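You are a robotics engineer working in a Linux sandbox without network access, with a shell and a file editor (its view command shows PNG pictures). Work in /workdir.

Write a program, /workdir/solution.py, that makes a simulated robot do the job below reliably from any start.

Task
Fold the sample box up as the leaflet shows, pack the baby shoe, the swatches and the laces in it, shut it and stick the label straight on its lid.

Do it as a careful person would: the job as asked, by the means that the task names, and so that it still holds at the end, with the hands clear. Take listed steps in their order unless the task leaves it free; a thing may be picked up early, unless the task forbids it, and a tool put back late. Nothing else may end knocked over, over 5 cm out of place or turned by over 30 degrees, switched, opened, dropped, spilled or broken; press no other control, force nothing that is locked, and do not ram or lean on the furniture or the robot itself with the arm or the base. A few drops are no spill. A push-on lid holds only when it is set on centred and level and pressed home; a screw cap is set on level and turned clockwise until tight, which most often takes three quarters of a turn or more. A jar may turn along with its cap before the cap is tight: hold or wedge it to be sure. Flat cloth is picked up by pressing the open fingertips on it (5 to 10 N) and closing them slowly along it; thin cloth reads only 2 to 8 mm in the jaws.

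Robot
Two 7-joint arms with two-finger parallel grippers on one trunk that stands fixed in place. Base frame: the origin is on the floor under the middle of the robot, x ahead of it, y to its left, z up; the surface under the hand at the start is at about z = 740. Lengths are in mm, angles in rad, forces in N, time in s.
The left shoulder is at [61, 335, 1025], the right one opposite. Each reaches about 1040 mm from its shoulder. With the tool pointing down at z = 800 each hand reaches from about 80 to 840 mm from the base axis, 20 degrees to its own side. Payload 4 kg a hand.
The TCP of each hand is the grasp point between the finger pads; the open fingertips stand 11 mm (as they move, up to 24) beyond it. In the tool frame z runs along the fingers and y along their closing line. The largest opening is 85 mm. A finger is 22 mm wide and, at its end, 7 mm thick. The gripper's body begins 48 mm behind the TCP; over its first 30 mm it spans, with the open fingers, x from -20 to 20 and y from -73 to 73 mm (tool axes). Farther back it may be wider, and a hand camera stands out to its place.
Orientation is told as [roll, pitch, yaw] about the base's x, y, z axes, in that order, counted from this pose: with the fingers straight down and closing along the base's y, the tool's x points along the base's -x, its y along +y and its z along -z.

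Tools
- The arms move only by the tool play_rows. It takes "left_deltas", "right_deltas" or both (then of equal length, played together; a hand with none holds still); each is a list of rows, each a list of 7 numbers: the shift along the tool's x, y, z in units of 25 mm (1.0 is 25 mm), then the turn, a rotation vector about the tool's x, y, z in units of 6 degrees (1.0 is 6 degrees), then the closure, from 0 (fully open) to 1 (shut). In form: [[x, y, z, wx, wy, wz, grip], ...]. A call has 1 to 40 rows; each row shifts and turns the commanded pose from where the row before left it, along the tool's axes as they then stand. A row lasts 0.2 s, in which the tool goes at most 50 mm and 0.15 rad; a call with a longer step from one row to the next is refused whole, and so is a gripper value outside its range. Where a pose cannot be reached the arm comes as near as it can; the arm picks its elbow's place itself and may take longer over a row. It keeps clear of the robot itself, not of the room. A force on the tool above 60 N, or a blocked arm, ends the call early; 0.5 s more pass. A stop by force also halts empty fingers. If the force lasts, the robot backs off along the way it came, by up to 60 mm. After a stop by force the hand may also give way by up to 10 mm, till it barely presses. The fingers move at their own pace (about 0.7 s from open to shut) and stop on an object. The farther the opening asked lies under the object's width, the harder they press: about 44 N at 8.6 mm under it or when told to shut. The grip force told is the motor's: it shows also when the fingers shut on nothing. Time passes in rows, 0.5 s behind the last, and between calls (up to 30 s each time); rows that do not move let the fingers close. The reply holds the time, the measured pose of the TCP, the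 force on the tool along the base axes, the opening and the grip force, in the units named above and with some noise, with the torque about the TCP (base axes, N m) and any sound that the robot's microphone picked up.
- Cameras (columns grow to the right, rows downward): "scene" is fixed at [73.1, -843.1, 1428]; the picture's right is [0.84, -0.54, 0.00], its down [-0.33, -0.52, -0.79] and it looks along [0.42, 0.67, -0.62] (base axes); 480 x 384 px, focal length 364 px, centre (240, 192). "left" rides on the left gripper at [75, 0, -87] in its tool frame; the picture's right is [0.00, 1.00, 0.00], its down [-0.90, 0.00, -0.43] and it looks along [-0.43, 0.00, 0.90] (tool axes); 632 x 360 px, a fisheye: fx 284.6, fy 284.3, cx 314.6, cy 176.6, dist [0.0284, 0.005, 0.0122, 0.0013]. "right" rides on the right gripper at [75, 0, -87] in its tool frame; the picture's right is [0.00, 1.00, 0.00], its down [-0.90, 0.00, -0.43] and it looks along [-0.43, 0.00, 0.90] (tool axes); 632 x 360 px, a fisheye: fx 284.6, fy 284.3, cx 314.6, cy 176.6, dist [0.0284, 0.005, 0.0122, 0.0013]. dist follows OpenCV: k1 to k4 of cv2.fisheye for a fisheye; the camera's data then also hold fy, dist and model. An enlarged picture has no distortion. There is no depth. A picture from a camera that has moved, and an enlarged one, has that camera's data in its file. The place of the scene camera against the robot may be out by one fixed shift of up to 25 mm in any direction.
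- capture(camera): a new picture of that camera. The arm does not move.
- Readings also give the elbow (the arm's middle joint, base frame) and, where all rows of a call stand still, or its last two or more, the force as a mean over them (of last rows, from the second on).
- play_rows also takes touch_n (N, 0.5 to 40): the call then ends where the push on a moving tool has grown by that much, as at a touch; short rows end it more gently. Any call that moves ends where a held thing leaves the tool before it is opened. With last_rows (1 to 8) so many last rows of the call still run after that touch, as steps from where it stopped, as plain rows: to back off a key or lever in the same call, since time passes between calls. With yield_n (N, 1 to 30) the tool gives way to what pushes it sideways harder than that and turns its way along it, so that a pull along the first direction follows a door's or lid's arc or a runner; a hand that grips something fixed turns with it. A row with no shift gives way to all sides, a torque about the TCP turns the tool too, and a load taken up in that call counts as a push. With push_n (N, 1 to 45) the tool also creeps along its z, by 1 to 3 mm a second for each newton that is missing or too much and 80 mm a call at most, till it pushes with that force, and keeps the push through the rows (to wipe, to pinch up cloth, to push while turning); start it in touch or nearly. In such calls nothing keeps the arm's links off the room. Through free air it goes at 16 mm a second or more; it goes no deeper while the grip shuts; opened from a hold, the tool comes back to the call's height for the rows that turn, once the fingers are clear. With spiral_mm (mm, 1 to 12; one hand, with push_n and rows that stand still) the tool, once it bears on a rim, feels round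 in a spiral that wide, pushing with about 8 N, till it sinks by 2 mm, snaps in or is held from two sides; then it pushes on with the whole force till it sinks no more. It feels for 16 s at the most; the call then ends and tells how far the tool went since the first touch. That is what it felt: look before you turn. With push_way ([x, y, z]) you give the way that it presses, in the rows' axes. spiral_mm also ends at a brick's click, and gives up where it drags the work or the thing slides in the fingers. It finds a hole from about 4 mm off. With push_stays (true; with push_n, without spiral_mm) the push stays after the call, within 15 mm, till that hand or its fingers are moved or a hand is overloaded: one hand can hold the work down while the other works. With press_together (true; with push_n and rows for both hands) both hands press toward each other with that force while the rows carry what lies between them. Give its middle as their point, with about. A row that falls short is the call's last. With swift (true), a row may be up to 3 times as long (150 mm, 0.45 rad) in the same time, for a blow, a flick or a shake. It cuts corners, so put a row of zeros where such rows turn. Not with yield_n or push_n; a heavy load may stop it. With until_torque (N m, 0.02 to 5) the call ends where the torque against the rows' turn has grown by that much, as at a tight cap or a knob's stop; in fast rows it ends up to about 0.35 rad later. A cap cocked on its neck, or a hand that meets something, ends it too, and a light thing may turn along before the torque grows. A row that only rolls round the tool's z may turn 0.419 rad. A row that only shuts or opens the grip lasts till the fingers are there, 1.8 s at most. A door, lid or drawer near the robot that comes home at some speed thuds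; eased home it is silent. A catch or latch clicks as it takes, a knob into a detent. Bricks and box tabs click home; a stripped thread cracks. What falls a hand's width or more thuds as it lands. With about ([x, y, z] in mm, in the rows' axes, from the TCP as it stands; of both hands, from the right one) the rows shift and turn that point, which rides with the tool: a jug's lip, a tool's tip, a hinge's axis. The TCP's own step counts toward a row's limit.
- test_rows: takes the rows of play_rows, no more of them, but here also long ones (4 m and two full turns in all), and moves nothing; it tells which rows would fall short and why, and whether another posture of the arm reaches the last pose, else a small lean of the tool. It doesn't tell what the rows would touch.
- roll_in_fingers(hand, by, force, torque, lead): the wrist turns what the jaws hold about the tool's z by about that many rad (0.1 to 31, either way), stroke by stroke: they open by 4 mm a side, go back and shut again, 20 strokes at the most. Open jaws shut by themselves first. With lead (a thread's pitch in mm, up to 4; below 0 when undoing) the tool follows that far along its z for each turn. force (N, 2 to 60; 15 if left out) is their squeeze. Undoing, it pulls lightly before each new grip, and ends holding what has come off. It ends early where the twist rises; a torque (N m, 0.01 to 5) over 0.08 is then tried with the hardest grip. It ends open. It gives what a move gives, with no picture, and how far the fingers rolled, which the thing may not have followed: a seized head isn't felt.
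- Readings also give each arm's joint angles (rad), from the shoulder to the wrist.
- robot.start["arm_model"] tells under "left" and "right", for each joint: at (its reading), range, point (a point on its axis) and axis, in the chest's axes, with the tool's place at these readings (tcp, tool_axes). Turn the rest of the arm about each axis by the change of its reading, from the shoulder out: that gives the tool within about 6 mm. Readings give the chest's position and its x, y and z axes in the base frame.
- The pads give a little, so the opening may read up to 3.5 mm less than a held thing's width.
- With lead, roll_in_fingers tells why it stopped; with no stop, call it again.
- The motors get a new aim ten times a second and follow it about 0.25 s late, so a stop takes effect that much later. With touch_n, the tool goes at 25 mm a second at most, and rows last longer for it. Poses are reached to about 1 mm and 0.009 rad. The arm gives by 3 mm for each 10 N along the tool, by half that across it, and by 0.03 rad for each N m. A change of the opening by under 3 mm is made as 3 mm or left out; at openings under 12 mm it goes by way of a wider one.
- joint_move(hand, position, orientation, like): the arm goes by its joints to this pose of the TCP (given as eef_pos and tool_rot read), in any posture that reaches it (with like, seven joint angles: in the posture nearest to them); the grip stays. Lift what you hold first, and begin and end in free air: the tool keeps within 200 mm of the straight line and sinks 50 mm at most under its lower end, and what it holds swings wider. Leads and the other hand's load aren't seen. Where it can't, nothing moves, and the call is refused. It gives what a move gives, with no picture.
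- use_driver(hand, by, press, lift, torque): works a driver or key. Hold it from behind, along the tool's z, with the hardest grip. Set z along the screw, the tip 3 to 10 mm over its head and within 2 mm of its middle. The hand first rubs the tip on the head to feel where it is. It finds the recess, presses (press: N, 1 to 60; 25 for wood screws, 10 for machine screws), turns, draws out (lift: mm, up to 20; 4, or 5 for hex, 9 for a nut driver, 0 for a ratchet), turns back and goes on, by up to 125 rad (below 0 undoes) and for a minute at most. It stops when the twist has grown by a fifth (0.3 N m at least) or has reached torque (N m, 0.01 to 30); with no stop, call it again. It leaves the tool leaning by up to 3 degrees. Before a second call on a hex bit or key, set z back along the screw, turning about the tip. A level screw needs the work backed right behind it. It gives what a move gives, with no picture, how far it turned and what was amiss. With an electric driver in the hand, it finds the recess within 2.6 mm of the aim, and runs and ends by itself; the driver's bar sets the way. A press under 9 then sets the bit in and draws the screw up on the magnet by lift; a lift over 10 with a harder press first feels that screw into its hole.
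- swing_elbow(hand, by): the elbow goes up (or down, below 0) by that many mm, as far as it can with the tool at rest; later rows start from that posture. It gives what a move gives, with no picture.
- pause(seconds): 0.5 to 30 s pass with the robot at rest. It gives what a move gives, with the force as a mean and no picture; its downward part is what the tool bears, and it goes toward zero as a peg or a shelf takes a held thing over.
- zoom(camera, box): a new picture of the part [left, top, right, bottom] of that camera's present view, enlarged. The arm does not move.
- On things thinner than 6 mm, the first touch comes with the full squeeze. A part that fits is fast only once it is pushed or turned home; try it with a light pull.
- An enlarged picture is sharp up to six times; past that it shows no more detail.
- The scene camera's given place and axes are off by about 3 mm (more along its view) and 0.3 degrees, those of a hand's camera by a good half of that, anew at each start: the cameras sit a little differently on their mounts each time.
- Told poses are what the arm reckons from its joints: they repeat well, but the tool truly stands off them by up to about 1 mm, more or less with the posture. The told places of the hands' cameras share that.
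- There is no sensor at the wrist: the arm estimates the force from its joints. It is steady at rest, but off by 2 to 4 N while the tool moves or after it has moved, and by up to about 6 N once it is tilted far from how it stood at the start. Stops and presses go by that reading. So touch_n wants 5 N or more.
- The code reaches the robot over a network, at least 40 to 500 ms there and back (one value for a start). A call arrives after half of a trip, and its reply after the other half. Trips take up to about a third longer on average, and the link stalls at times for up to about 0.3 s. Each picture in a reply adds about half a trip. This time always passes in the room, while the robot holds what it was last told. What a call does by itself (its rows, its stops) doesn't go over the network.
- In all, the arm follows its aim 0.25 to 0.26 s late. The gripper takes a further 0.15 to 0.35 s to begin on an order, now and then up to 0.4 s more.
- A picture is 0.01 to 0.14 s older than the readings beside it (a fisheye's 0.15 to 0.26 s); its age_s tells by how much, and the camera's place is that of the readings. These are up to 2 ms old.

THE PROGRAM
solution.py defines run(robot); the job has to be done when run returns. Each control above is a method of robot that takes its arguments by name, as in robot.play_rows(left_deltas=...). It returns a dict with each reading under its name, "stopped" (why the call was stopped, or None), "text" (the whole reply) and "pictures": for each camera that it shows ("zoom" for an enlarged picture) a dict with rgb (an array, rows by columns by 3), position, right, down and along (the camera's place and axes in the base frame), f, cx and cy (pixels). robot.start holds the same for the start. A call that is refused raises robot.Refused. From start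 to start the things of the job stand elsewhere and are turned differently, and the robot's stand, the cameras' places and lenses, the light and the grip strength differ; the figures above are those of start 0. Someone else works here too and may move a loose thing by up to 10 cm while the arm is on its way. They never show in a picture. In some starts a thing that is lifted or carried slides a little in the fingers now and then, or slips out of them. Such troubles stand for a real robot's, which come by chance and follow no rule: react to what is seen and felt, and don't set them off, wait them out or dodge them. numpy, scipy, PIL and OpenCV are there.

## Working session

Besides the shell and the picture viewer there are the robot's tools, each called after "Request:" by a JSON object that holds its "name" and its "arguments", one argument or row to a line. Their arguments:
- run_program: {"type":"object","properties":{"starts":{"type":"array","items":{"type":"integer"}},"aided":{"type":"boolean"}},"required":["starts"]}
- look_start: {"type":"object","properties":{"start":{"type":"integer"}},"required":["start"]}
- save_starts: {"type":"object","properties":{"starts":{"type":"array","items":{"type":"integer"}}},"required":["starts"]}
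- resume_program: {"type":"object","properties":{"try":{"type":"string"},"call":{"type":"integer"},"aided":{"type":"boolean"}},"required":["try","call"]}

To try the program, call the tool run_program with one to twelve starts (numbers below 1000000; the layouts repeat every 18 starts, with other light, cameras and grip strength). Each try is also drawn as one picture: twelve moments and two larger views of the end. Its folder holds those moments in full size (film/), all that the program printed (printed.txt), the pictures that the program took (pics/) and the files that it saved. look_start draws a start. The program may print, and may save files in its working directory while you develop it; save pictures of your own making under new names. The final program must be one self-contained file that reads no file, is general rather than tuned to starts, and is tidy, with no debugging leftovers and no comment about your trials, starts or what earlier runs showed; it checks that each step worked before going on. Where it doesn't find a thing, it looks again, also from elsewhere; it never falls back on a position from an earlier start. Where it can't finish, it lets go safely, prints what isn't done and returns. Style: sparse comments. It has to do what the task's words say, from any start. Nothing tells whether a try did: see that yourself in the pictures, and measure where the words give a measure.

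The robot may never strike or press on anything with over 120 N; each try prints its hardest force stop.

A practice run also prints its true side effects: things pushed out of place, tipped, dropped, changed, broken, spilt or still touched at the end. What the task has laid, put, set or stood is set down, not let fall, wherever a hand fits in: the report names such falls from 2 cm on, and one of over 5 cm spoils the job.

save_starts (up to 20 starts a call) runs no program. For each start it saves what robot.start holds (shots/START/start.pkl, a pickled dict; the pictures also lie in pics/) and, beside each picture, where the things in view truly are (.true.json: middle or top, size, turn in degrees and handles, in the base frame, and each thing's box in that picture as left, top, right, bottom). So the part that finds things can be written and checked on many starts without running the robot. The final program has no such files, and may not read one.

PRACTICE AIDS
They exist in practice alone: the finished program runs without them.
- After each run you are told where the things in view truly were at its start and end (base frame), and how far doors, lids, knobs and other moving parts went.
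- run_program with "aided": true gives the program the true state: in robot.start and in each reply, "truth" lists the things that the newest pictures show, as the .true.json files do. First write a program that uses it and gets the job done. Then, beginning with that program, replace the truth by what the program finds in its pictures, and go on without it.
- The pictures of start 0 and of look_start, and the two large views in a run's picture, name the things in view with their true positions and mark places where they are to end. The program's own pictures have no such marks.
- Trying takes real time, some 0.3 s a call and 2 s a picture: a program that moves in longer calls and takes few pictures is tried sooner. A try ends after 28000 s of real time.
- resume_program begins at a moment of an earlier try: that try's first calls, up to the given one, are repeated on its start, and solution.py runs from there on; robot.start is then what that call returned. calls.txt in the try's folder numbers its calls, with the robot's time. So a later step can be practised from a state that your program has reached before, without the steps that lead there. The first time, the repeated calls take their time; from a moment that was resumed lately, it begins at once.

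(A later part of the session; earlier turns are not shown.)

```bash
cd /workdir; cat src/b_see.py
```

```text
# ---------------------------------------------------------------- seeing
def ramp(x, a, b):
    return np.clip((x - a) / (b - a), 0, 1).astype(np.float32)


class View:
    """A hand camera's picture, balanced against the grey of the room, with a soft mask for each colour."""

    def __init__(self, pic, hand, mount=np.zeros(6)):
        self.hand = hand
        self.told = {k: np.array(v) if isinstance(v, (list, tuple)) else v for k, v in pic.items() if k != 'rgb'}
        self.remount(mount)
        rgb = cv2.GaussianBlur(np.asarray(pic['rgb'], np.float32), (0, 0), 0.6) + 4
        hi, lo = rgb.max(2), rgb.min(2)
        grey = (hi - lo < 0.22 * hi) & (hi > np.percentile(hi, 45))
        r, g, b = (rgb / (np.median(rgb[grey], 0) if grey.sum() > 500 else hi.mean())).transpose(2, 0, 1)
        warm, rosy = np.log(r / b), np.log(r / g)
        self.warm, self.light = warm.astype(np.float32), g.astype(np.float32)
        lit = ramp(g, 0.08, 0.14)
        self.mask = {
            'card': ramp(warm, 0.08, 0.32) * ramp(rosy - 0.55 * warm, 0.04, 0) * ramp(g, 0.15, 0.25),
            'pale': ramp(abs(warm), 0.32, 0.08) * ramp(g, 0.42, 0.58),
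            'gold': ramp(warm, 0.05, 0.3),
            'red': ramp(rosy, 0.2, 0.4) * ramp(rosy - 0.76 * warm, -0.02, 0.04) * lit,
            'blue': ramp(-warm, 0.35, 0.6) * lit,
            'brown': ramp(warm, 0.12, 0.28) * ramp(rosy - 0.44 * warm, -0.02, 0.03) * ramp(rosy - 0.85 * warm, 0.03, -0.03) * ramp(g, 0.85, 0.7) * lit,
            'slate': ramp(-warm, 0.02, 0.1) * ramp(-warm, 0.6, 0.45) * ramp(g, 0.75, 0.6) * lit,
        }

    def remount(self, mount):
        """Corrects the camera's place by a shift (mm) and a turn (degrees) in its own axes."""
        axes = np.column_stack([self.told[k] for k in ('right', 'down', 'along')])
        self.at, self.axes = self.told['position'] + axes @ mount[:3], axes @ turn(mount[3:], 1)

    def pixel(self, P):
        c, (x, y, z) = self.told, np.moveaxis((np.asarray(P, float) - self.at) @ self.axes, -1, 0)
        r = np.maximum(np.hypot(x, y), 1e-9)
        t = np.minimum(np.arctan2(r, z), 1.5)
        s = t * np.polyval([*c['dist'][::-1], 1], t * t) / r
        return np.stack([c['cx'] + c['f'] * x * s, c['cy'] + c['fy'] * y * s], -1)

    @staticmethod
    def sample(image, uv):
        uv = (uv - 0.5).astype(np.float32)
        return cv2.remap(image, uv[..., 0], uv[..., 1], cv2.INTER_LINEAR)

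    def plan(self, image, F, w, cells, cell):
        """The image as it lies on the level w above the table, in a square round the frame F."""
        g = np.arange(-cells, cells + 1) * cell
        return self.sample(image, self.pixel(F.o + np.dstack(np.broadcast_arrays(g[:, None], g, w)) @ F.M.T))


def stencil(polygon, rim, yaw, cell, n):
    """Weights that average over a polygon, or over a rim that wide round it."""
    fine = np.zeros((4 * n, 4 * n), np.uint8)
    points = (polygon @ rz(yaw)[:2, :2].T)[:, ::-1] * 4 / cell + 2 * n - 0.5
    cv2.fillPoly(fine, [np.round(points * 16).astype(np.int32)], 255, shift=4)
    if rim:
        fine = 255 * ((cv2.distanceTransform(255 - fine, cv2.DIST_L2, 3) < 1 + 4 * rim / cell) & (fine == 0)).astype(np.uint8)
    k = cv2.resize(fine, (n, n), interpolation=cv2.INTER_AREA).astype(np.float32)
    return k / k.sum()


def search(views, look, F, reach, yaws, cell, allowed=None):
    """Score and frame of the best fit within `reach` of F; a look lists patches (colour, level, polygon, rim, weight)."""
    half = math.ceil(max(np.linalg.norm(p[2], axis=1).max() + p[3] for p in look) / cell)
    m = round(reach / cell)
    plans = {key: np.max([v.plan(v.mask[key[0]], F, key[1], m + half, cell) for v in views], 0) for key in {p[:2] for p in look}}
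    g = np.arange(-m, m + 1) * cell
    places = F.o[:2] + np.dstack(np.broadcast_arrays(g[:, None], g)) @ F.M[:2, :2].T
    barred = 0 if allowed is None else 9.0 * ~allowed(places)
    best = (-9, F)
    for yaw in yaws:
        score = -barred
        for key, plan in plans.items():
            k = sum(p[4] * stencil(p[2], p[3], yaw, cell, 2 * half + 1) for p in look if p[:2] == key)
            score = score + cv2.matchTemplate(plan, k, cv2.TM_CCORR)
        i = np.unravel_index(score.argmax(), score.shape)
        if score[i] > best[0]:
            best = (float(score[i]), Frame(*places[i], wrap(F.yaw + yaw)))
    return best


def edge_marks(view, F, shape, reach):
    """Where the edges of a shape show: points of the model, and their normals and places in the picture."""
    edges, inner, outer = shape
    P, T = [], []
    eye = F.local(view.at)[:2]
    for a, b, low, high in edges:
        t = unit(b - a)
        for d in np.arange(3, np.linalg.norm(b - a) - 2.9, 4.0):
            P.append(V(*(a + t * d), low if (eye - a) @ V(t[1], -t[0]) > 0 else high))
            T.append(V(*t, 0))
    P, T = np.array(P), np.array(T)
    world = F.o + P @ F.M.T
    uv = view.pixel(world)
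    along = view.pixel(world + T @ F.M.T) - uv
    out = view.pixel(world + np.cross(T, (0, 0, 1)) @ F.M.T) - uv
    normal = along[:, ::-1] * (1, -1) / np.maximum(np.linalg.norm(along, axis=1), 1e-9)[:, None]
    scale = (normal * out).sum(1)
    normal *= np.sign(scale)[:, None]
    steps = np.arange(-30, 30.1, 0.5)
    line = uv[:, None] + normal[:, None] * steps[:, None]
    inside, outside = (view.sample(view.mask[name], line) for name in (inner, outer))
    k = np.r_[np.ones(6), np.zeros(9)][None].astype(np.float32) / 6
    fit = np.minimum(cv2.filter2D(inside, -1, k), cv2.filter2D(outside, -1, k[:, ::-1]))
    drop = cv2.filter2D(inside - outside, -1, V([1, 1, 1, 0, -1, -1, -1]) / 6)
    worth = (fit > 0.6) * drop * (abs(steps) < np.clip(reach * abs(scale), 2, 24)[:, None])
    i = np.clip(worth.argmax(1), 6, len(steps) - 7)
    good = (worth.max(1) > 0.2) & (abs(scale) > 0.25)
    rows, near = np.arange(len(i))[:, None], i[:, None] + np.arange(-5, 6)
    signal = view.sample(view.warm if 'card' in (inner, outer) else view.light, line)[rows, near]
    slope = np.maximum(np.gradient(signal, axis=1) * np.sign(signal[:, -1:] - signal[:, :1]), 0) ** 2 + 1e-9
    shift = (slope * steps[near]).sum(1) / slope.sum(1) - 0.3 * (inner == 'card')
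    return P[good], normal[good], (uv + normal * shift[:, None])[good]


def misfit(view, F, marks):
    P, normal, uv = marks
    return ((view.pixel(F.o + P @ F.M.T) - uv) * normal).sum(1)


def fit_edges(views, F, shape, reach=10.0):
    """The frame near F whose edges lie on those seen, and how unsure it is at the worst (mm or degrees)."""
    for r in (reach, max(reach / 3, 3), 2):
        marks = [edge_marks(v, F, shape, r) for v in views]
        errors = lambda d: np.concatenate([misfit(v, F.moved(*d), m) for v, m in zip(views, marks)] + [d * (0.02, 0.02, 0.04)])
        fit = least_squares(errors, np.zeros(3), loss='cauchy', f_scale=max(0.6, r / 5))
        F = F.moved(*fit.x)
    return F, 2 * np.sqrt(np.diag(np.linalg.inv(fit.jac.T @ fit.jac + 1e-6 * np.eye(3))).max())


def fit_mounts(views, F):
    """How each camera sits on its hand, from views of the flat blank at F."""
    spread = np.r_[([1.7] * 3 + [0.17] * 3 + [1.0] * 3) * 2, 50, 50, 20, [0.3] * 3 * len(views)]
    x = np.zeros(len(spread))

    def place(x):
        for i, v in enumerate(views):
            own = x[:9] if v.hand == L else x[9:18]
            v.remount(own[:6])
            v.at = v.at + own[6:] + x[21 + 3 * i:24 + 3 * i]
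        return F.moved(*x[18:21])

    def errors(x):
        G = place(x)
        return np.concatenate([0.6 * soft * np.arctan(misfit(v, G, m) / soft) for v, m in zip(views, marks)] + [x / spread])

    for reach, soft in ((10, 3), (4, 1.3), (2, 1)):
        G = place(x)
        marks = [edge_marks(v, G, FLAT, reach) for v in views]
        x = least_squares(errors, x, max_nfev=12).x
    return {L: x[:6], R: x[9:15]}


def table_edge(views, limit):
    """The x of the table's near edge: the last step from dark to light short of `limit`."""
    rise = []
    for v in views:
        light, card = (v.plan(image, Frame(300, 0, 0), 0, 100, 4)[50:150] for image in (v.light, v.mask['card']))
        step = np.log(np.maximum(light[2:], 0.05) / np.maximum(light[:-2], 0.05))
        rise.append(np.clip(step, 0, 0.3) * (light[2:] > 0.6) * (card[2:] + card[:-2] < 0.5))
    x = 104 + 4 * np.arange(98)
    strength = np.sort(rise, 0)[-2:].min(0).mean(1) * (x < limit)
    return float(x[strength > 0.6 * strength.max()].max() if strength.max() > 0.08 else limit)


def sides(polygon, low, high, keep=lambda u, v: True):
    """Those edges of an upright prism whose middles `keep` lets through."""
    return [(a, b, low, high) for a, b in zip(polygon, np.roll(polygon, -1, 0)) if keep(*(a + b) / 2)]


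def blob(colour, w, polygon, rim, weight=1.0):
    return [(colour, w, polygon, 0, weight), (colour, w, polygon, rim, -weight)]


BLANK = mirrored([(-131.5, 12), (-131, 86), (-127.5, 97), (-126.5, 124), (-113, 148.5), (-72, 148.5), (-65, 147), (-64, 160),
                  (-60, 164), (-57.5, 232), (-48, 235), (-26, 235), (-20, 232.8), (20, 232.8), (26, 235), (48, 235), (57.5, 232),
                  (60, 164), (64, 160), (65, 147), (72, 148.5), (113, 148.5), (126.5, 124), (128, 94), (134, 86), (142, 103),
                  (162, 124), (186, 140), (228, 140), (247, 85), (258, 76), (298, 76), (311, 69), (316.5, 56)])
SHOE = mirrored([(-62, 6), (-55, 15), (-42, 19), (-15, 18), (10, 21), (30, 25), (46, 20), (57, 10), (61, 3)])
OUTLINE = {'baby shoe': SHOE, 'swatches': rect(-33, 33, -21, 21), 'laces': rect(-38, 38, -12, 12), 'boot': 2.04 * SHOE,
           'label': rect(-46, 96, -60, 60)}

# A shape is its edges, the colour inside and the colour outside.
FRONT = sides(rect(-65.4, 0, -88, 88), 0, 69, lambda u, v: u < -60)
FLAT = (sides(BLANK, 0, CARD), 'card', 'pale')
FLAP = {s: (sides(BLANK, 0, CARD, lambda u, v: s * v > 161) + FRONT, 'card', 'pale') for s in NAME}
TRAY = (sides(rect(-62, 30, -94.7, 94.7), 0, 70, lambda u, v: abs(v) > 90) + FRONT, 'card', 'pale')
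SHUT = (sides(rect(-65.4, 65.4, -94.7, 94.7), 0, 70), 'card', 'pale')
ON_FEEDER = (sides(rect(-12, 46, -50, 50), 75, 75, lambda u, v: u > 0), 'pale', 'slate')
ON_LID = (sides(rect(-46, 46, -50, 50), LID, LID), 'pale', 'card')
LAID = (sides(rect(10, 46, -50, 50), LID + 1, LID + 1, lambda u, v: u > 20), 'pale', 'card')

# For each thing: its look, the turns that it may have, the grid of the search and the least score.
LOOKS = {
    'baby shoe': (blob('red', 20, SHOE, 10, 1.5) + [('red', 30, rect(-50, -25, -7, 7), 0, -0.2)], range(0, 360, 10), 4, 0.42),
    'swatches': (blob('brown', 17, rect(-33, 2.5, -21, 21), 7, 0.8) + blob('gold', 17, rect(6.5, 11.5, -2.5, 2.5), 3, 0.3)
                 + [('pale', 17, rect(4, 33, -21, 21), 0, 0.2), ('red', 17, OUTLINE['swatches'], 0, -1),
                    ('card', 17, rect(-33, 2.5, -21, 21), 0, -0.5)], range(0, 360, 10), 3, 0.55),
    'laces': ([('blue', 12, rect(16, 37, -10, 10), 0, 0.5), ('blue', 12, rect(-37, -16, -10, 10), 0, 0.5),
               ('blue', 12, rect(-13, 13, -9, 9), 0, -0.6), ('blue', 12, rect(-37, 37, -11, 11), 7, -1.2)], range(0, 180, 10), 3, 0.5),
    'boot': (blob('blue', 25, OUTLINE['boot'], 15, 1.3), range(0, 360, 15), 8, 0.5),
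    'label': ([('slate', 75, rect(46, 94, -58, 58), 0, 0.5), ('slate', 75, rect(-14, 46, 50, 58), 0, 0.15),
               ('slate', 75, rect(-14, 46, -58, -50), 0, 0.15), ('slate', 75, rect(-46, 46, -50, 50), 0, -0.6),
               ('pale', 75, rect(-46, 46, -50, 50), 0, 0.25), ('slate', 75, OUTLINE['label'], 20, -0.3)], range(-66, 67, 6), 4, 0.55),
}


def spot(views, name, near=None, allowed=None):
    """The frame of a thing, near a place or anywhere on the table; None where no view shows it."""
    look, yaws, cell, least = LOOKS[name]
    F, radius = (Frame(520, 0, 0), 600) if near is None else (Frame(*near.o[:2], 0), 130)
    (score, F), view = max(((search([v], look, F, radius, yaws, cell, allowed), v) for v in views), key=lambda r: r[0][0])
    score, F = search([view], look, F, 8, [a + b for a in range(-10, 11, 2) for b in (0, 180)[:1 + (max(yaws) > 180)]], 1)
    note('spot', name, score, F)
    return F if score > least else None


def spot_blank(views):
    score, F = search(views, blob('card', 2, BLANK, 25), Frame(450, 0, 0), 280, range(-60, 61, 3), 5)
    note('spot', 'blank', score, F)
    return fit_edges(views, F, FLAT, 14)[0] if score > 0.45 else None


def spot_shape(view, F, shape, radius=110, least=0.4):
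    """The frame near F at which a view shows the edges of a shape, or None."""
    eye, look = F.local(view.at)[:2], []
    edges = [e for e in shape[0] if np.linalg.norm(e[1] - e[0]) > 15]
    whole = sum(np.linalg.norm(b - a) for a, b, _, _ in edges)
    for a, b, low, high in edges:
        out = unit(b - a)[::-1] * (1, -1)
        w, share = low if (eye - a) @ out > 0 else high, np.linalg.norm(b - a) / whole
        look += [(shape[1], w, V(a, b, b + k * 9 * out, a + k * 9 * out), 0, -k * share) for k in (-1, 1)]
    score, F = search([view], look, F, radius, range(-18, 19, 3), 3)
    F, unsure = fit_edges([view], F, shape, 7)
    note('spot', 'shape %.1f' % unsure, score, F)
    return F if score > least and unsure < 4 else None


def share(view, colour, F, points):
    """How much of a colour a view shows at these points of a frame."""
    return float(view.sample(view.mask[colour], view.pixel(F.o + np.array(points, float) @ F.M.T)[None]).mean())
```

```bash
cd /workdir; cat src/c_plan.py src/d_fold.py
```

```text
# ---------------------------------------------------------------- finding things and choosing places
# Zones round the box (u from, u to, |v| up to) that each thing has to stay out of.
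LOW, TALL = [(-66, 66, 238), (-15, 15, 268)], [(-115, 115, 240), (-30, 30, 303)]
FOLDING_ROOM = {'swatches': LOW, 'laces': LOW, 'baby shoe': [(-66, 66, 238), (-25, 25, 283), (-112, 112, 190)], 'boot': TALL, 'label': TALL}
PACKING_ROOM = {**dict.fromkeys(('swatches', 'laces', 'baby shoe'), [(-130, 200, 160), (20, 170, 210)]),
                **dict.fromkeys(('boot', 'label'), [(-90, 160, 190)])}
OUTLOOKS = [(500, 310, 1060, 270), (460, 250, 1080, 90), (620, 270, 1060, 130), (380, 300, 1080, 220)]


def outlook(A, i):
    """Views of the table from the i-th pair of high poses."""
    x, y, z, yaw = OUTLOOKS[i]
    A.travel({h: V(x, h * y, z, h * yaw, 0, 0, 85) for h in NAME}, 290)
    return A.look(L, R)


class Table:
    """The near edge of the table and the places at which the things were last seen."""

    def __init__(self):
        self.edge, self.things = 0.0, {}

    def within(self, places):
        return (places[..., 0] > self.edge - 10) & (places[..., 0] < self.edge + 600)

    def note(self, views):
        for name in LOOKS:
            F = spot(views, name, allowed=self.within)
            if F is not None:
                self.things[name] = F

    def seek(self, A, name):
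        """Looks for a thing from one place after another."""
        for i in range(len(OUTLOOKS)):
            F = spot(outlook(A, i), name, allowed=self.within)
            if F is not None:
                self.things[name] = F
                return F
        raise Trouble('the %s cannot be found' % name)

    def survey(self, A):
        """Finds the flat blank, sets the cameras right by it and notes what lies round it."""
        views = [View(A.robot.start['pictures'][NAME[h]], h) for h in NAME]
        for i in range(len(OUTLOOKS)):
            views += outlook(A, i)
            B = spot_blank(views[-2:])
            if B is None:
                continue
            A.go({L: [B.pose(L, 50, 110, 230, 180, gap=85)], R: [B.pose(R, -20, 150, 230, 90, gap=85)]}, 45, 8.4)
            views += A.look(L, R)
            B = spot_blank(views[-2:])
            if B is None:
                continue
            alike = [v for v in views if len(edge_marks(v, B, FLAT, 8)[0]) > 110]
            if min(sum(v.hand == h for v in alike) for h in NAME) >= 2:
                break
        if B is None:
            raise Trouble('the flat box cannot be found')
        A.mount = fit_mounts(alike, B) if alike else A.mount
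        for v in views:
            v.remount(A.mount[v.hand])
        B = fit_edges(views[-2:], B, FLAT, 5)[0]
        self.edge = table_edge(views, B.o[0] - 40)
        self.note(views[2:])
        for name in LOOKS:
            if name not in self.things and name != 'boot':
                self.seek(A, name)
        note('survey', len(alike), self.edge, B, *A.mount.values())
        return B

    def best_place(self, room, poses, near=None):
        """The frame for the box that best keeps its zones clear of the things and the hand poses within reach."""
        places = V(*[(x, y, 0) for x in np.arange(max(self.edge + 85, 390), self.edge + 281, 10) for y in range(-150, 151, 10)])
        borders = {name: V(*[F.at(*p, 0) for a, b, _, _ in sides(OUTLINE[name], 0, 0) for p in span(a, b, 12)])
                   for name, F in self.things.items()}
        cost = (((places[:, :2] - (440, 0)) / (50, 60)) ** 2).sum(1)
        if near is not None:
            cost += np.linalg.norm((places - near.o)[:, :2], axis=1) / 15
        best = (math.inf,)
        for yaw in range(-30, 31, 3):
            clear = np.full(len(places), 30.0)
            for name, points in borders.items():
                u, v, _ = np.moveaxis((points - places[:, None]) @ rz(yaw), -1, 0)
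                for a, b, side in room[name]:
                    clear = np.minimum(clear, np.maximum(np.maximum(a - u, u - b), abs(v) - side).min(1))
            arm = np.linalg.norm(V(*[wrist(h, q) for h, q in poses(Frame(0, 0, yaw))])[:, None] + places, axis=-1)
            total = (cost + 0.4 * abs(yaw) + np.interp(clear, (-100, 6, 30), (300, 0, -12))
                     + np.interp(arm.min(0), (100, 262, 285), (400, 10, 0)) + np.interp(arm.max(0), (660, 700, 900), (0, 15, 400)))
            i = total.argmin()
            best = min(best, (total[i], *places[i, :2], yaw, clear[i], arm[:, i].min(), arm[:, i].max()))
        note('place', *best)
        return Frame(*best[1:4])

    def folding_place(self):
        def poses(B):
            return [(L, lid_grip(B, 88, 0, -50)), (R, front_grip(B, 76))] + [
                (s, q) for s in NAME for q in (astride(B, s, 205, 72, 42, 40), straddle(B, s, 80, 138, 45, 48), ear_pose(B, s, -1, 0))]

        return self.best_place(FOLDING_ROOM, poses)

    def packing_place(self, near):
        psi = label_angle(self.things['label'])

        def poses(B):
            return [(L, laying(label_place(B), psi, *p)) for p in LAYING] + [(h, top_grip(B, h, -24, 75)) for h in NAME]

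        return self.best_place(PACKING_ROOM, poses, near)


# ---------------------------------------------------------------- folding the front and the back wall
class Crease:
    """Fingertip poses in the plane across a crease; e points from the crease out along the flat flap."""

    def __init__(self, B, s, at, e, yaw):
        self.B, self.s, self.at, self.e, self.yaw = B, s, V(*at), V(*e), yaw
        self.out = B.M @ V(e[0], s * e[1], 0)

    def tip(self, x, w, gap=0.0):
        return self.B.pose(self.s, *(self.at + self.e * x), w, self.yaw, gap=gap)

    def corner(self, a, r):
        """The fingertip's corner on the edge of a flap that is r long and raised by a."""
        c, sn = cs(a)
        return self.tip(r * c + 1.4 * sn + 6.5, 1.4 + r * sn - 1.4 * c)

    def vector(self, a, radial, along):
        c, sn = cs(a)
        return self.out * (radial * c - along * sn) + V(0, 0, radial * sn + along * c)


def peel(A, C, length, squeeze, lift, end):
    """Pushes on a flap's edge from the table and takes it up along its arc by friction."""
    h = C.s
    for extra in range(3):
        down = pushing(h, C.corner(0, length + 7 + 3 * extra), (0, 0, -4 - 2 * extra))
        A.move(h, raised(down, 9), down, down, pushing(h, C.corner(0, length), C.vector(0, -squeeze(0), -3 - extra)), speed=6)
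        off = (A.pose(h) - C.corner(0, length))[:3]
        log(A, 'push %.1f' % (off @ C.out), [h, -h], C.B)
        if off[2] < 1.6:
            break
        A.move(h, raised(A.pose(h), 8))
    length += np.clip(off @ C.out, -6, 4)
    angles = [0, *span(0, 20, 5.1), 20, *span(20, end, 8.5)]
    A.move(h, *(pushing(h, C.corner(a, length), C.vector(a, -squeeze(a), lift * min(1, a / 14) - 0.5)) for a in angles))
    log(A, 'peeled', [h], C.B)


def front_grip(B, a, gap=0.0, r=43.0, out=0.0):
    """The right hand's pinch on the front wall, raised by a."""
    c, s = cs(a)
    return B.grip(R, V(-64 - r * c - out * s, 50, 1.4 + r * s - out * c), V(-c, 0, s), (0, -1, 0), gap, 90)


def lid_grip(B, a, gap=0.0, bend=0.0):
    """The left hand's pinch on the lid from its side, with the back wall raised by a."""
    wall, e, v = V(cs(a)[0], 0, cs(a)[1]), V(cs(a + bend)[0], 0, cs(a + bend)[1]), V(0, 1, 0)
    c, s = cs(80)
    return B.grip(L, V(64, 62, 1.4) + 68.3 * wall + 110 * e, c * e + s * v, c * v - s * e, gap, 270)


def raise_front(A, B):
    """Raises the front wall and takes hold of it; gives the blank's frame, or None where the fingers missed."""
    for _ in range(4):
        hold = B.pose(L, 10, -25, CARD + 2.8, 180, 14, 25)
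        C = Crease(B, R, (-64, 30), (-1, 0), 90)
        A.travel({L: raised(hold, 50), R: raised(C.corner(0, 74.5), 55)}, 80)
        views = A.look(L, R)
        F = spot_blank(views) if min(len(edge_marks(v, B, FLAT, 6)[0]) for v in views) < 25 else fit_edges(views, B, FLAT, 6)[0]
        note('blank', F, *(len(edge_marks(v, B, FLAT, 6)[0]) for v in views))
        if F is None:
            return None
        same, B = B.near(F, 8, 3), F
        if same:
            break
    hold = B.pose(L, 10, -25, CARD + 2.8, 180, 14, 25)
    C = Crease(B, R, (-64, 30), (-1, 0), 90)
    A.travel({L: raised(hold, 6), R: raised(C.corner(0, 74.5), 6)}, 0)
    A.press(L, hold, 26, 6 * C.out)
    a = next((a for a in range(64, 86, 2) if reach(R, front_grip(B, a)) > 275), 86)
    for _ in range(3):
        peel(A, C, 67.5, lambda a: 13 - a / 14, 3.5, 82)
        A.pause(2)
        catch = front_grip(B, a, 80, 33, max(0, 68 * cs(a - 36)[1] - 34))
        A.move(R, C.tip(45, 80), backed(catch, 55), catch, speed=25)
        A.move(R, front_grip(B, a, 44, 38), speed=10, wait=1)
        caught = A.shut(R, front_grip(B, a))
        log(A, 'pinched %d' % a, [R], B)
        if caught:
            break
        A.move(R, backed(A.aim[R], 40), C.tip(81, 60), raised(C.corner(0, 74.5), 6))
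    A.move(L, backed(hold, 60), BASE.pose(L, 505, 330, 220, 220, lv=45))
    return B if caught else None


def raise_back(A, B, D):
    """Lifts the blank by its front wall, creases both walls in the air and lands it at D; False where it was lost."""
    E = Frame(445, 0, 0)
    air = E.tilted(305, -16)
    a = np.hypot(*A.aim[R][4:6])
    A.go({R: [front_grip(B.tilted(240, 0), 82 - a), front_grip(air, 25)], L: [backed(lid_grip(air, 0, 85), 100)]}, 35)
    air = E.tilted(305, -21)
    for a in (-2, -14, 10, -2):
        if not A.holds(R):
            return False
        A.move(L, backed(lid_grip(air, a, 85), 90), lid_grip(air, a, 85), speed=30)
        A.move(L, lid_grip(air, a), speed=10, wait=3)
        log(A, 'lid', [R, L], E)
        if A.holds(L):
            break
        A.open(L, 85)
        A.move(L, backed(A.aim[L], 90))

    # Share of the way to D, lift, pitch, front wall, back wall, lid; then the rows to get there and the rest in seconds.
    now = (0, 305, -21, 20, a, 0)
    for *then, rows, rest in ((0, 130, 25, 143, 25, 0, 16, 10), (1, 70, 0, 90, 75, 0, 10, 0), (1, 0, 0, 80, 105, 0, 7, 0),
                              (1, 0, 0, 76, 138, -40, 8, 2), (1, 0, 0, 100, 90, -42, 8, 0), (1, 0, 0, 90, 88, -20, 3, 0)):
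        if not (A.holds(L) and A.holds(R)):
            return False
        path = [(E.toward(D, t).tilted(lift, pitch), *angles) for t, lift, pitch, *angles in np.linspace(now, then, rows + 1)[1:]]
        A.go({R: [front_grip(F, f) for F, f, _, _ in path], L: [lid_grip(F, b, 0, lid) for F, _, b, lid in path]}, 35, abreast=True)
        log(A, 'carried', [R, L], D)
        if rest:
            A.pause(rest)
        now = then
    A.bear(L, 15)
    A.open(R, 30)
    A.move(R, backed(A.aim[R], 60))
    return A.holds(L)


# ---------------------------------------------------------------- folding the sides
def find_box(A, h, B, shape, v=25.0):
    """Looks down on the box from its front, and again from other places till its shape shows."""
    for du, dv, dw in ((0, 0, 0), (-25, 30, 40), (-40, 90, 90)):
        q = B.pose(h, -30 + du, v + dv, 175 + dw, gap=60)
        A.travel({h: q}, 140)
        view, = A.look(h)
        F = spot_shape(view, B, shape)
        if F is not None and B.near(F, 25, 8):
            log(A, 'box', [], F)
            return F, view
        B = F or B
    if F is None:
        raise Trouble('the box does not look as it should')
    return F, view


def ear_pose(B, s, end, a):
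    """The fingertip behind the front (-1) or the back (1) ear, turned in by a."""
    c, sn = cs(a)
    off = 1.4 + 11 * abs(c) + 6 * max(sn, 0)
    return B.pose(s, end * (66 - 46 * sn + off * c), 90 + 46 * c + off * sn, np.interp(a, (0, 150), (24, 14)),
                  0, -2 - 12 * end * min(a / 90, 1), 25)


def fold_ear(A, B, s, end):
    """Sweeps an ear right round, so that it springs back no farther than square."""
    behind = B.pose(s, 90 * end - 3, 139, 26, 8, -8 * end, 25)
    A.move(s, backed(behind, 65), behind, *(ear_pose(B, s, end, a) for a in span(-10, 172, 20)), speed=30, wait=10)
    log(A, 'ear', [s], B)
    A.move(s, ear_pose(B, s, end, 130), ear_pose(B, s, end, 90), B.pose(s, end * 5, 120, 30, 0, -4 * end, 25),
           B.pose(s, 0, 160, 90, 0, 0, 25))


def erect_front(A, B):
    way = [B.pose(R, u, 55, w, 0, 0, 10) for u, w in ((-60, 110), (-110, 95), (-105, 45), (-74, 45), (-86, 45))]
    A.move(R, *way[:4], speed=30, wait=3)
    A.move(R, way[4], speed=5)
    A.move(R, way[1])


def hem_grip(B, s, outer, inner, gap=0.0):
    """The pinch on the inner wall, with the outer and the inner wall at these angles to the table."""
    hem = V(93.3, 1.4) + 68 * cs(outer) + 6.8 * cs(0.85 * outer + 0.15 * inner)
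    return B.pose(s, 0, *(hem + 43 * cs(inner)), 0, 0, 90 - inner, gap)


def lift_side(A, B, s):
    """Creases the inner and the outer wall of a side and leaves them half raised."""
    C = Crease(B, s, (0, 168.1), (0, 1), 0)
    for _ in range(3):
        A.move(s, C.tip(73, 70), raised(C.corner(0, 73), 8))
        peel(A, C, 66, lambda a: 11 - a / 20, 2.5, 92)
        A.move(s, C.tip(45, 80), backed(hem_grip(B, s, 0, 64, 72), 45), hem_grip(B, s, 0, 64, 72), speed=25)
        caught = A.shut(s, hem_grip(B, s, 0, 64))
        log(A, 'hem', [s], B)
        if caught:
            A.move(s, *(hem_grip(B, s, a, 64 + a / 2) for a in span(0, 76, 15)), speed=20)
            A.move(s, hem_grip(B, s, 45, 82), hem_grip(B, s, 45, 82, 40), backed(hem_grip(B, s, 45, 82, 40), 45), speed=20)
            log(A, 'let go', [s], B)
            return
        A.move(s, backed(A.aim[s], 45))
    raise Trouble('the %s side does not come up' % NAME[s])


def astride(B, s, v, w, lean, gap):
    """Jaws across the side wall, leaning outward by `lean`, and toward the robot to keep the hand off the lid."""
    (c, sn), up, front = cs(20), V(0, *cs(90 - lean)), V(-1, 0, 0)
    return B.grip(s, V(28, v, w), c * up + sn * front, c * front - sn * up, gap, 0)


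def straddle(B, s, outer, inner, d, lean, gap=None):
    """The inner fingertip on the inner wall, d from the hem, and the outer one against the outer wall."""
    c, sn = cs(lean)
    tip = V(93.3, 1.4) + 68 * cs(outer) + 6.8 * cs(outer + 10) + d * cs(inner) + 1.4 * cs(inner - 90)
    if gap is None:
        n = cs(outer - 90)
        gap = (2 - (tip - (93.3, 1.4)) @ n) / (V(c, -sn) @ n)
    return astride(B, s, *(tip + gap / 2 * V(c, -sn) + 3 * V(sn, c)), lean, gap)


def roll_side(A, B, s):
    """Rolls the inner wall over the ears and presses its tabs into their slots."""
    P = lambda *poses: [straddle(B, s, *p) for p in poses]
    A.move(s, astride(B, s, 215, 130, 25, 40), astride(B, s, 205, 72, 42, 40))
    A.move(s, *P((40, 82, 34, 45, 40), (58, 104, 34, 45, 45), (74, 122, 38, 48, 55), (80, 138, 45, 48, 62)), speed=15)
    log(A, 'astride', [s], B)
    A.move(s, *P((83, 152, 45, 45), (84, 166, 44, 40), (84, 180, 42, 32), (85, 200, 41, 22), (86, 220, 40, 12)), speed=6, spin=4)
    log(A, 'level', [s], B)
    A.move(s, *P((88, 240, 40, 4), (90, 255, 42, 0)), speed=5, spin=4)
    log(A, 'down', [s], B)
    A.clicks = 0
    if A.force(s)[2] < 24:
        A.move(s, astride(B, s, 87.5, 18, 0, 15), speed=5)
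        for _ in range(3):
            A.move(s, astride(B, s, 88, 6, 0, 15), speed=3)
            A.bear(s, 30)
            A.move(s, shifted(A.aim[s], 2 * s * B.M[:, 1], 0), wait=2)
            A.bear(s, 42)
            log(A, 'pressed', [s], B)
            A.open(s, 14)
            log(A, 'loose', [s], B)
            if A.clicks >= 2:
                break
    A.move(s, astride(B, s, 90, 40, 0, 14), speed=10)
    A.open(s, 30)
    A.move(s, astride(B, s, 90, 100, 0, 30))


def fold_side(A, B, s):
    """Folds the ears and the double wall of one side while the other hand holds the box down."""
    B, _ = find_box(A, s, B, FLAP[s], 165)
    for end in (-1, 1):
        fold_ear(A, B, s, end)
    if s == R:
        erect_front(A, B)
        A.move(L, raised(lid_grip(B, 93, 0, -10), -8), speed=15)
        A.bear(L, 18)
        log(A, 'held', [L], B)
    B, _ = find_box(A, s, B, FLAP[s], 185)
    lift_side(A, B, s)
    for _ in range(3):
        roll_side(A, B, s)
        A.travel({s: B.pose(s, -20, 110, 175, gap=60)}, 110)
        view, = A.look(s)
        outside = share(view, 'card', B, [(u, s * v, 45) for u in range(-40, 21, 10) for v in (108, 114, 120)])
        log(A, 'outside %.2f clicks %d' % (outside, A.clicks), [], B)
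        if outside < 0.3:
            return B
    raise Trouble('the %s side does not lock' % NAME[s])


def hold_wall(A, B):
    """The right hand takes the finished right wall and holds the box down by it."""
    A.move(R, B.pose(R, -10, 90, 100, gap=34))
    A.move(R, B.pose(R, -10, 90, 48, gap=34), speed=20)
    if not A.shut(R, A.aim[R]):
        raise Trouble('the right wall is not between the fingers')
    A.bear(R, 20)
    log(A, 'wall held', [R, L], B)


def lean_lid(A, B):
    """The left hand bends the lid back, out of the hands' way, and lets go of it."""
    A.settle(L) if abs(A.force(L)[2]) < 6 else A.bear(L, 0)
    A.move(L, *(lid_grip(B, 88, 0, b) for b in (-20, -35, -50)), speed=20, wait=8)
    A.move(L, lid_grip(B, 88, 0, -25), lid_grip(B, 88, 50, -25), backed(lid_grip(B, 88, 50, -25), 100))
    A.move(L, B.pose(L, 20, 220, 200, 150, 0, 30, 60))


def fold_box(A, table):
    for _ in range(3):
        B = table.survey(A)
        D = table.folding_place()
        B = raise_front(A, B)
        if B is not None and raise_back(A, B, D):
            break
        let_go(A)
    else:
        raise Trouble('the front and the back wall do not come up')
    B = fold_side(A, D, R)
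    hold_wall(A, B)
    lean_lid(A, B)
    F = fold_side(A, B, L)
    W = table.packing_place(F)
    A.move(L, lane(F, L, 0, 60))
    A.bear(R, 2)
    A.move(R, raised(W.pose(R, *(F.local(A.aim[R][:3]) * (1, -1, 1))), 0), speed=20, spin=4)
    A.open(R, 34)
    A.move(R, raised(A.aim[R], 70))
    return W
```

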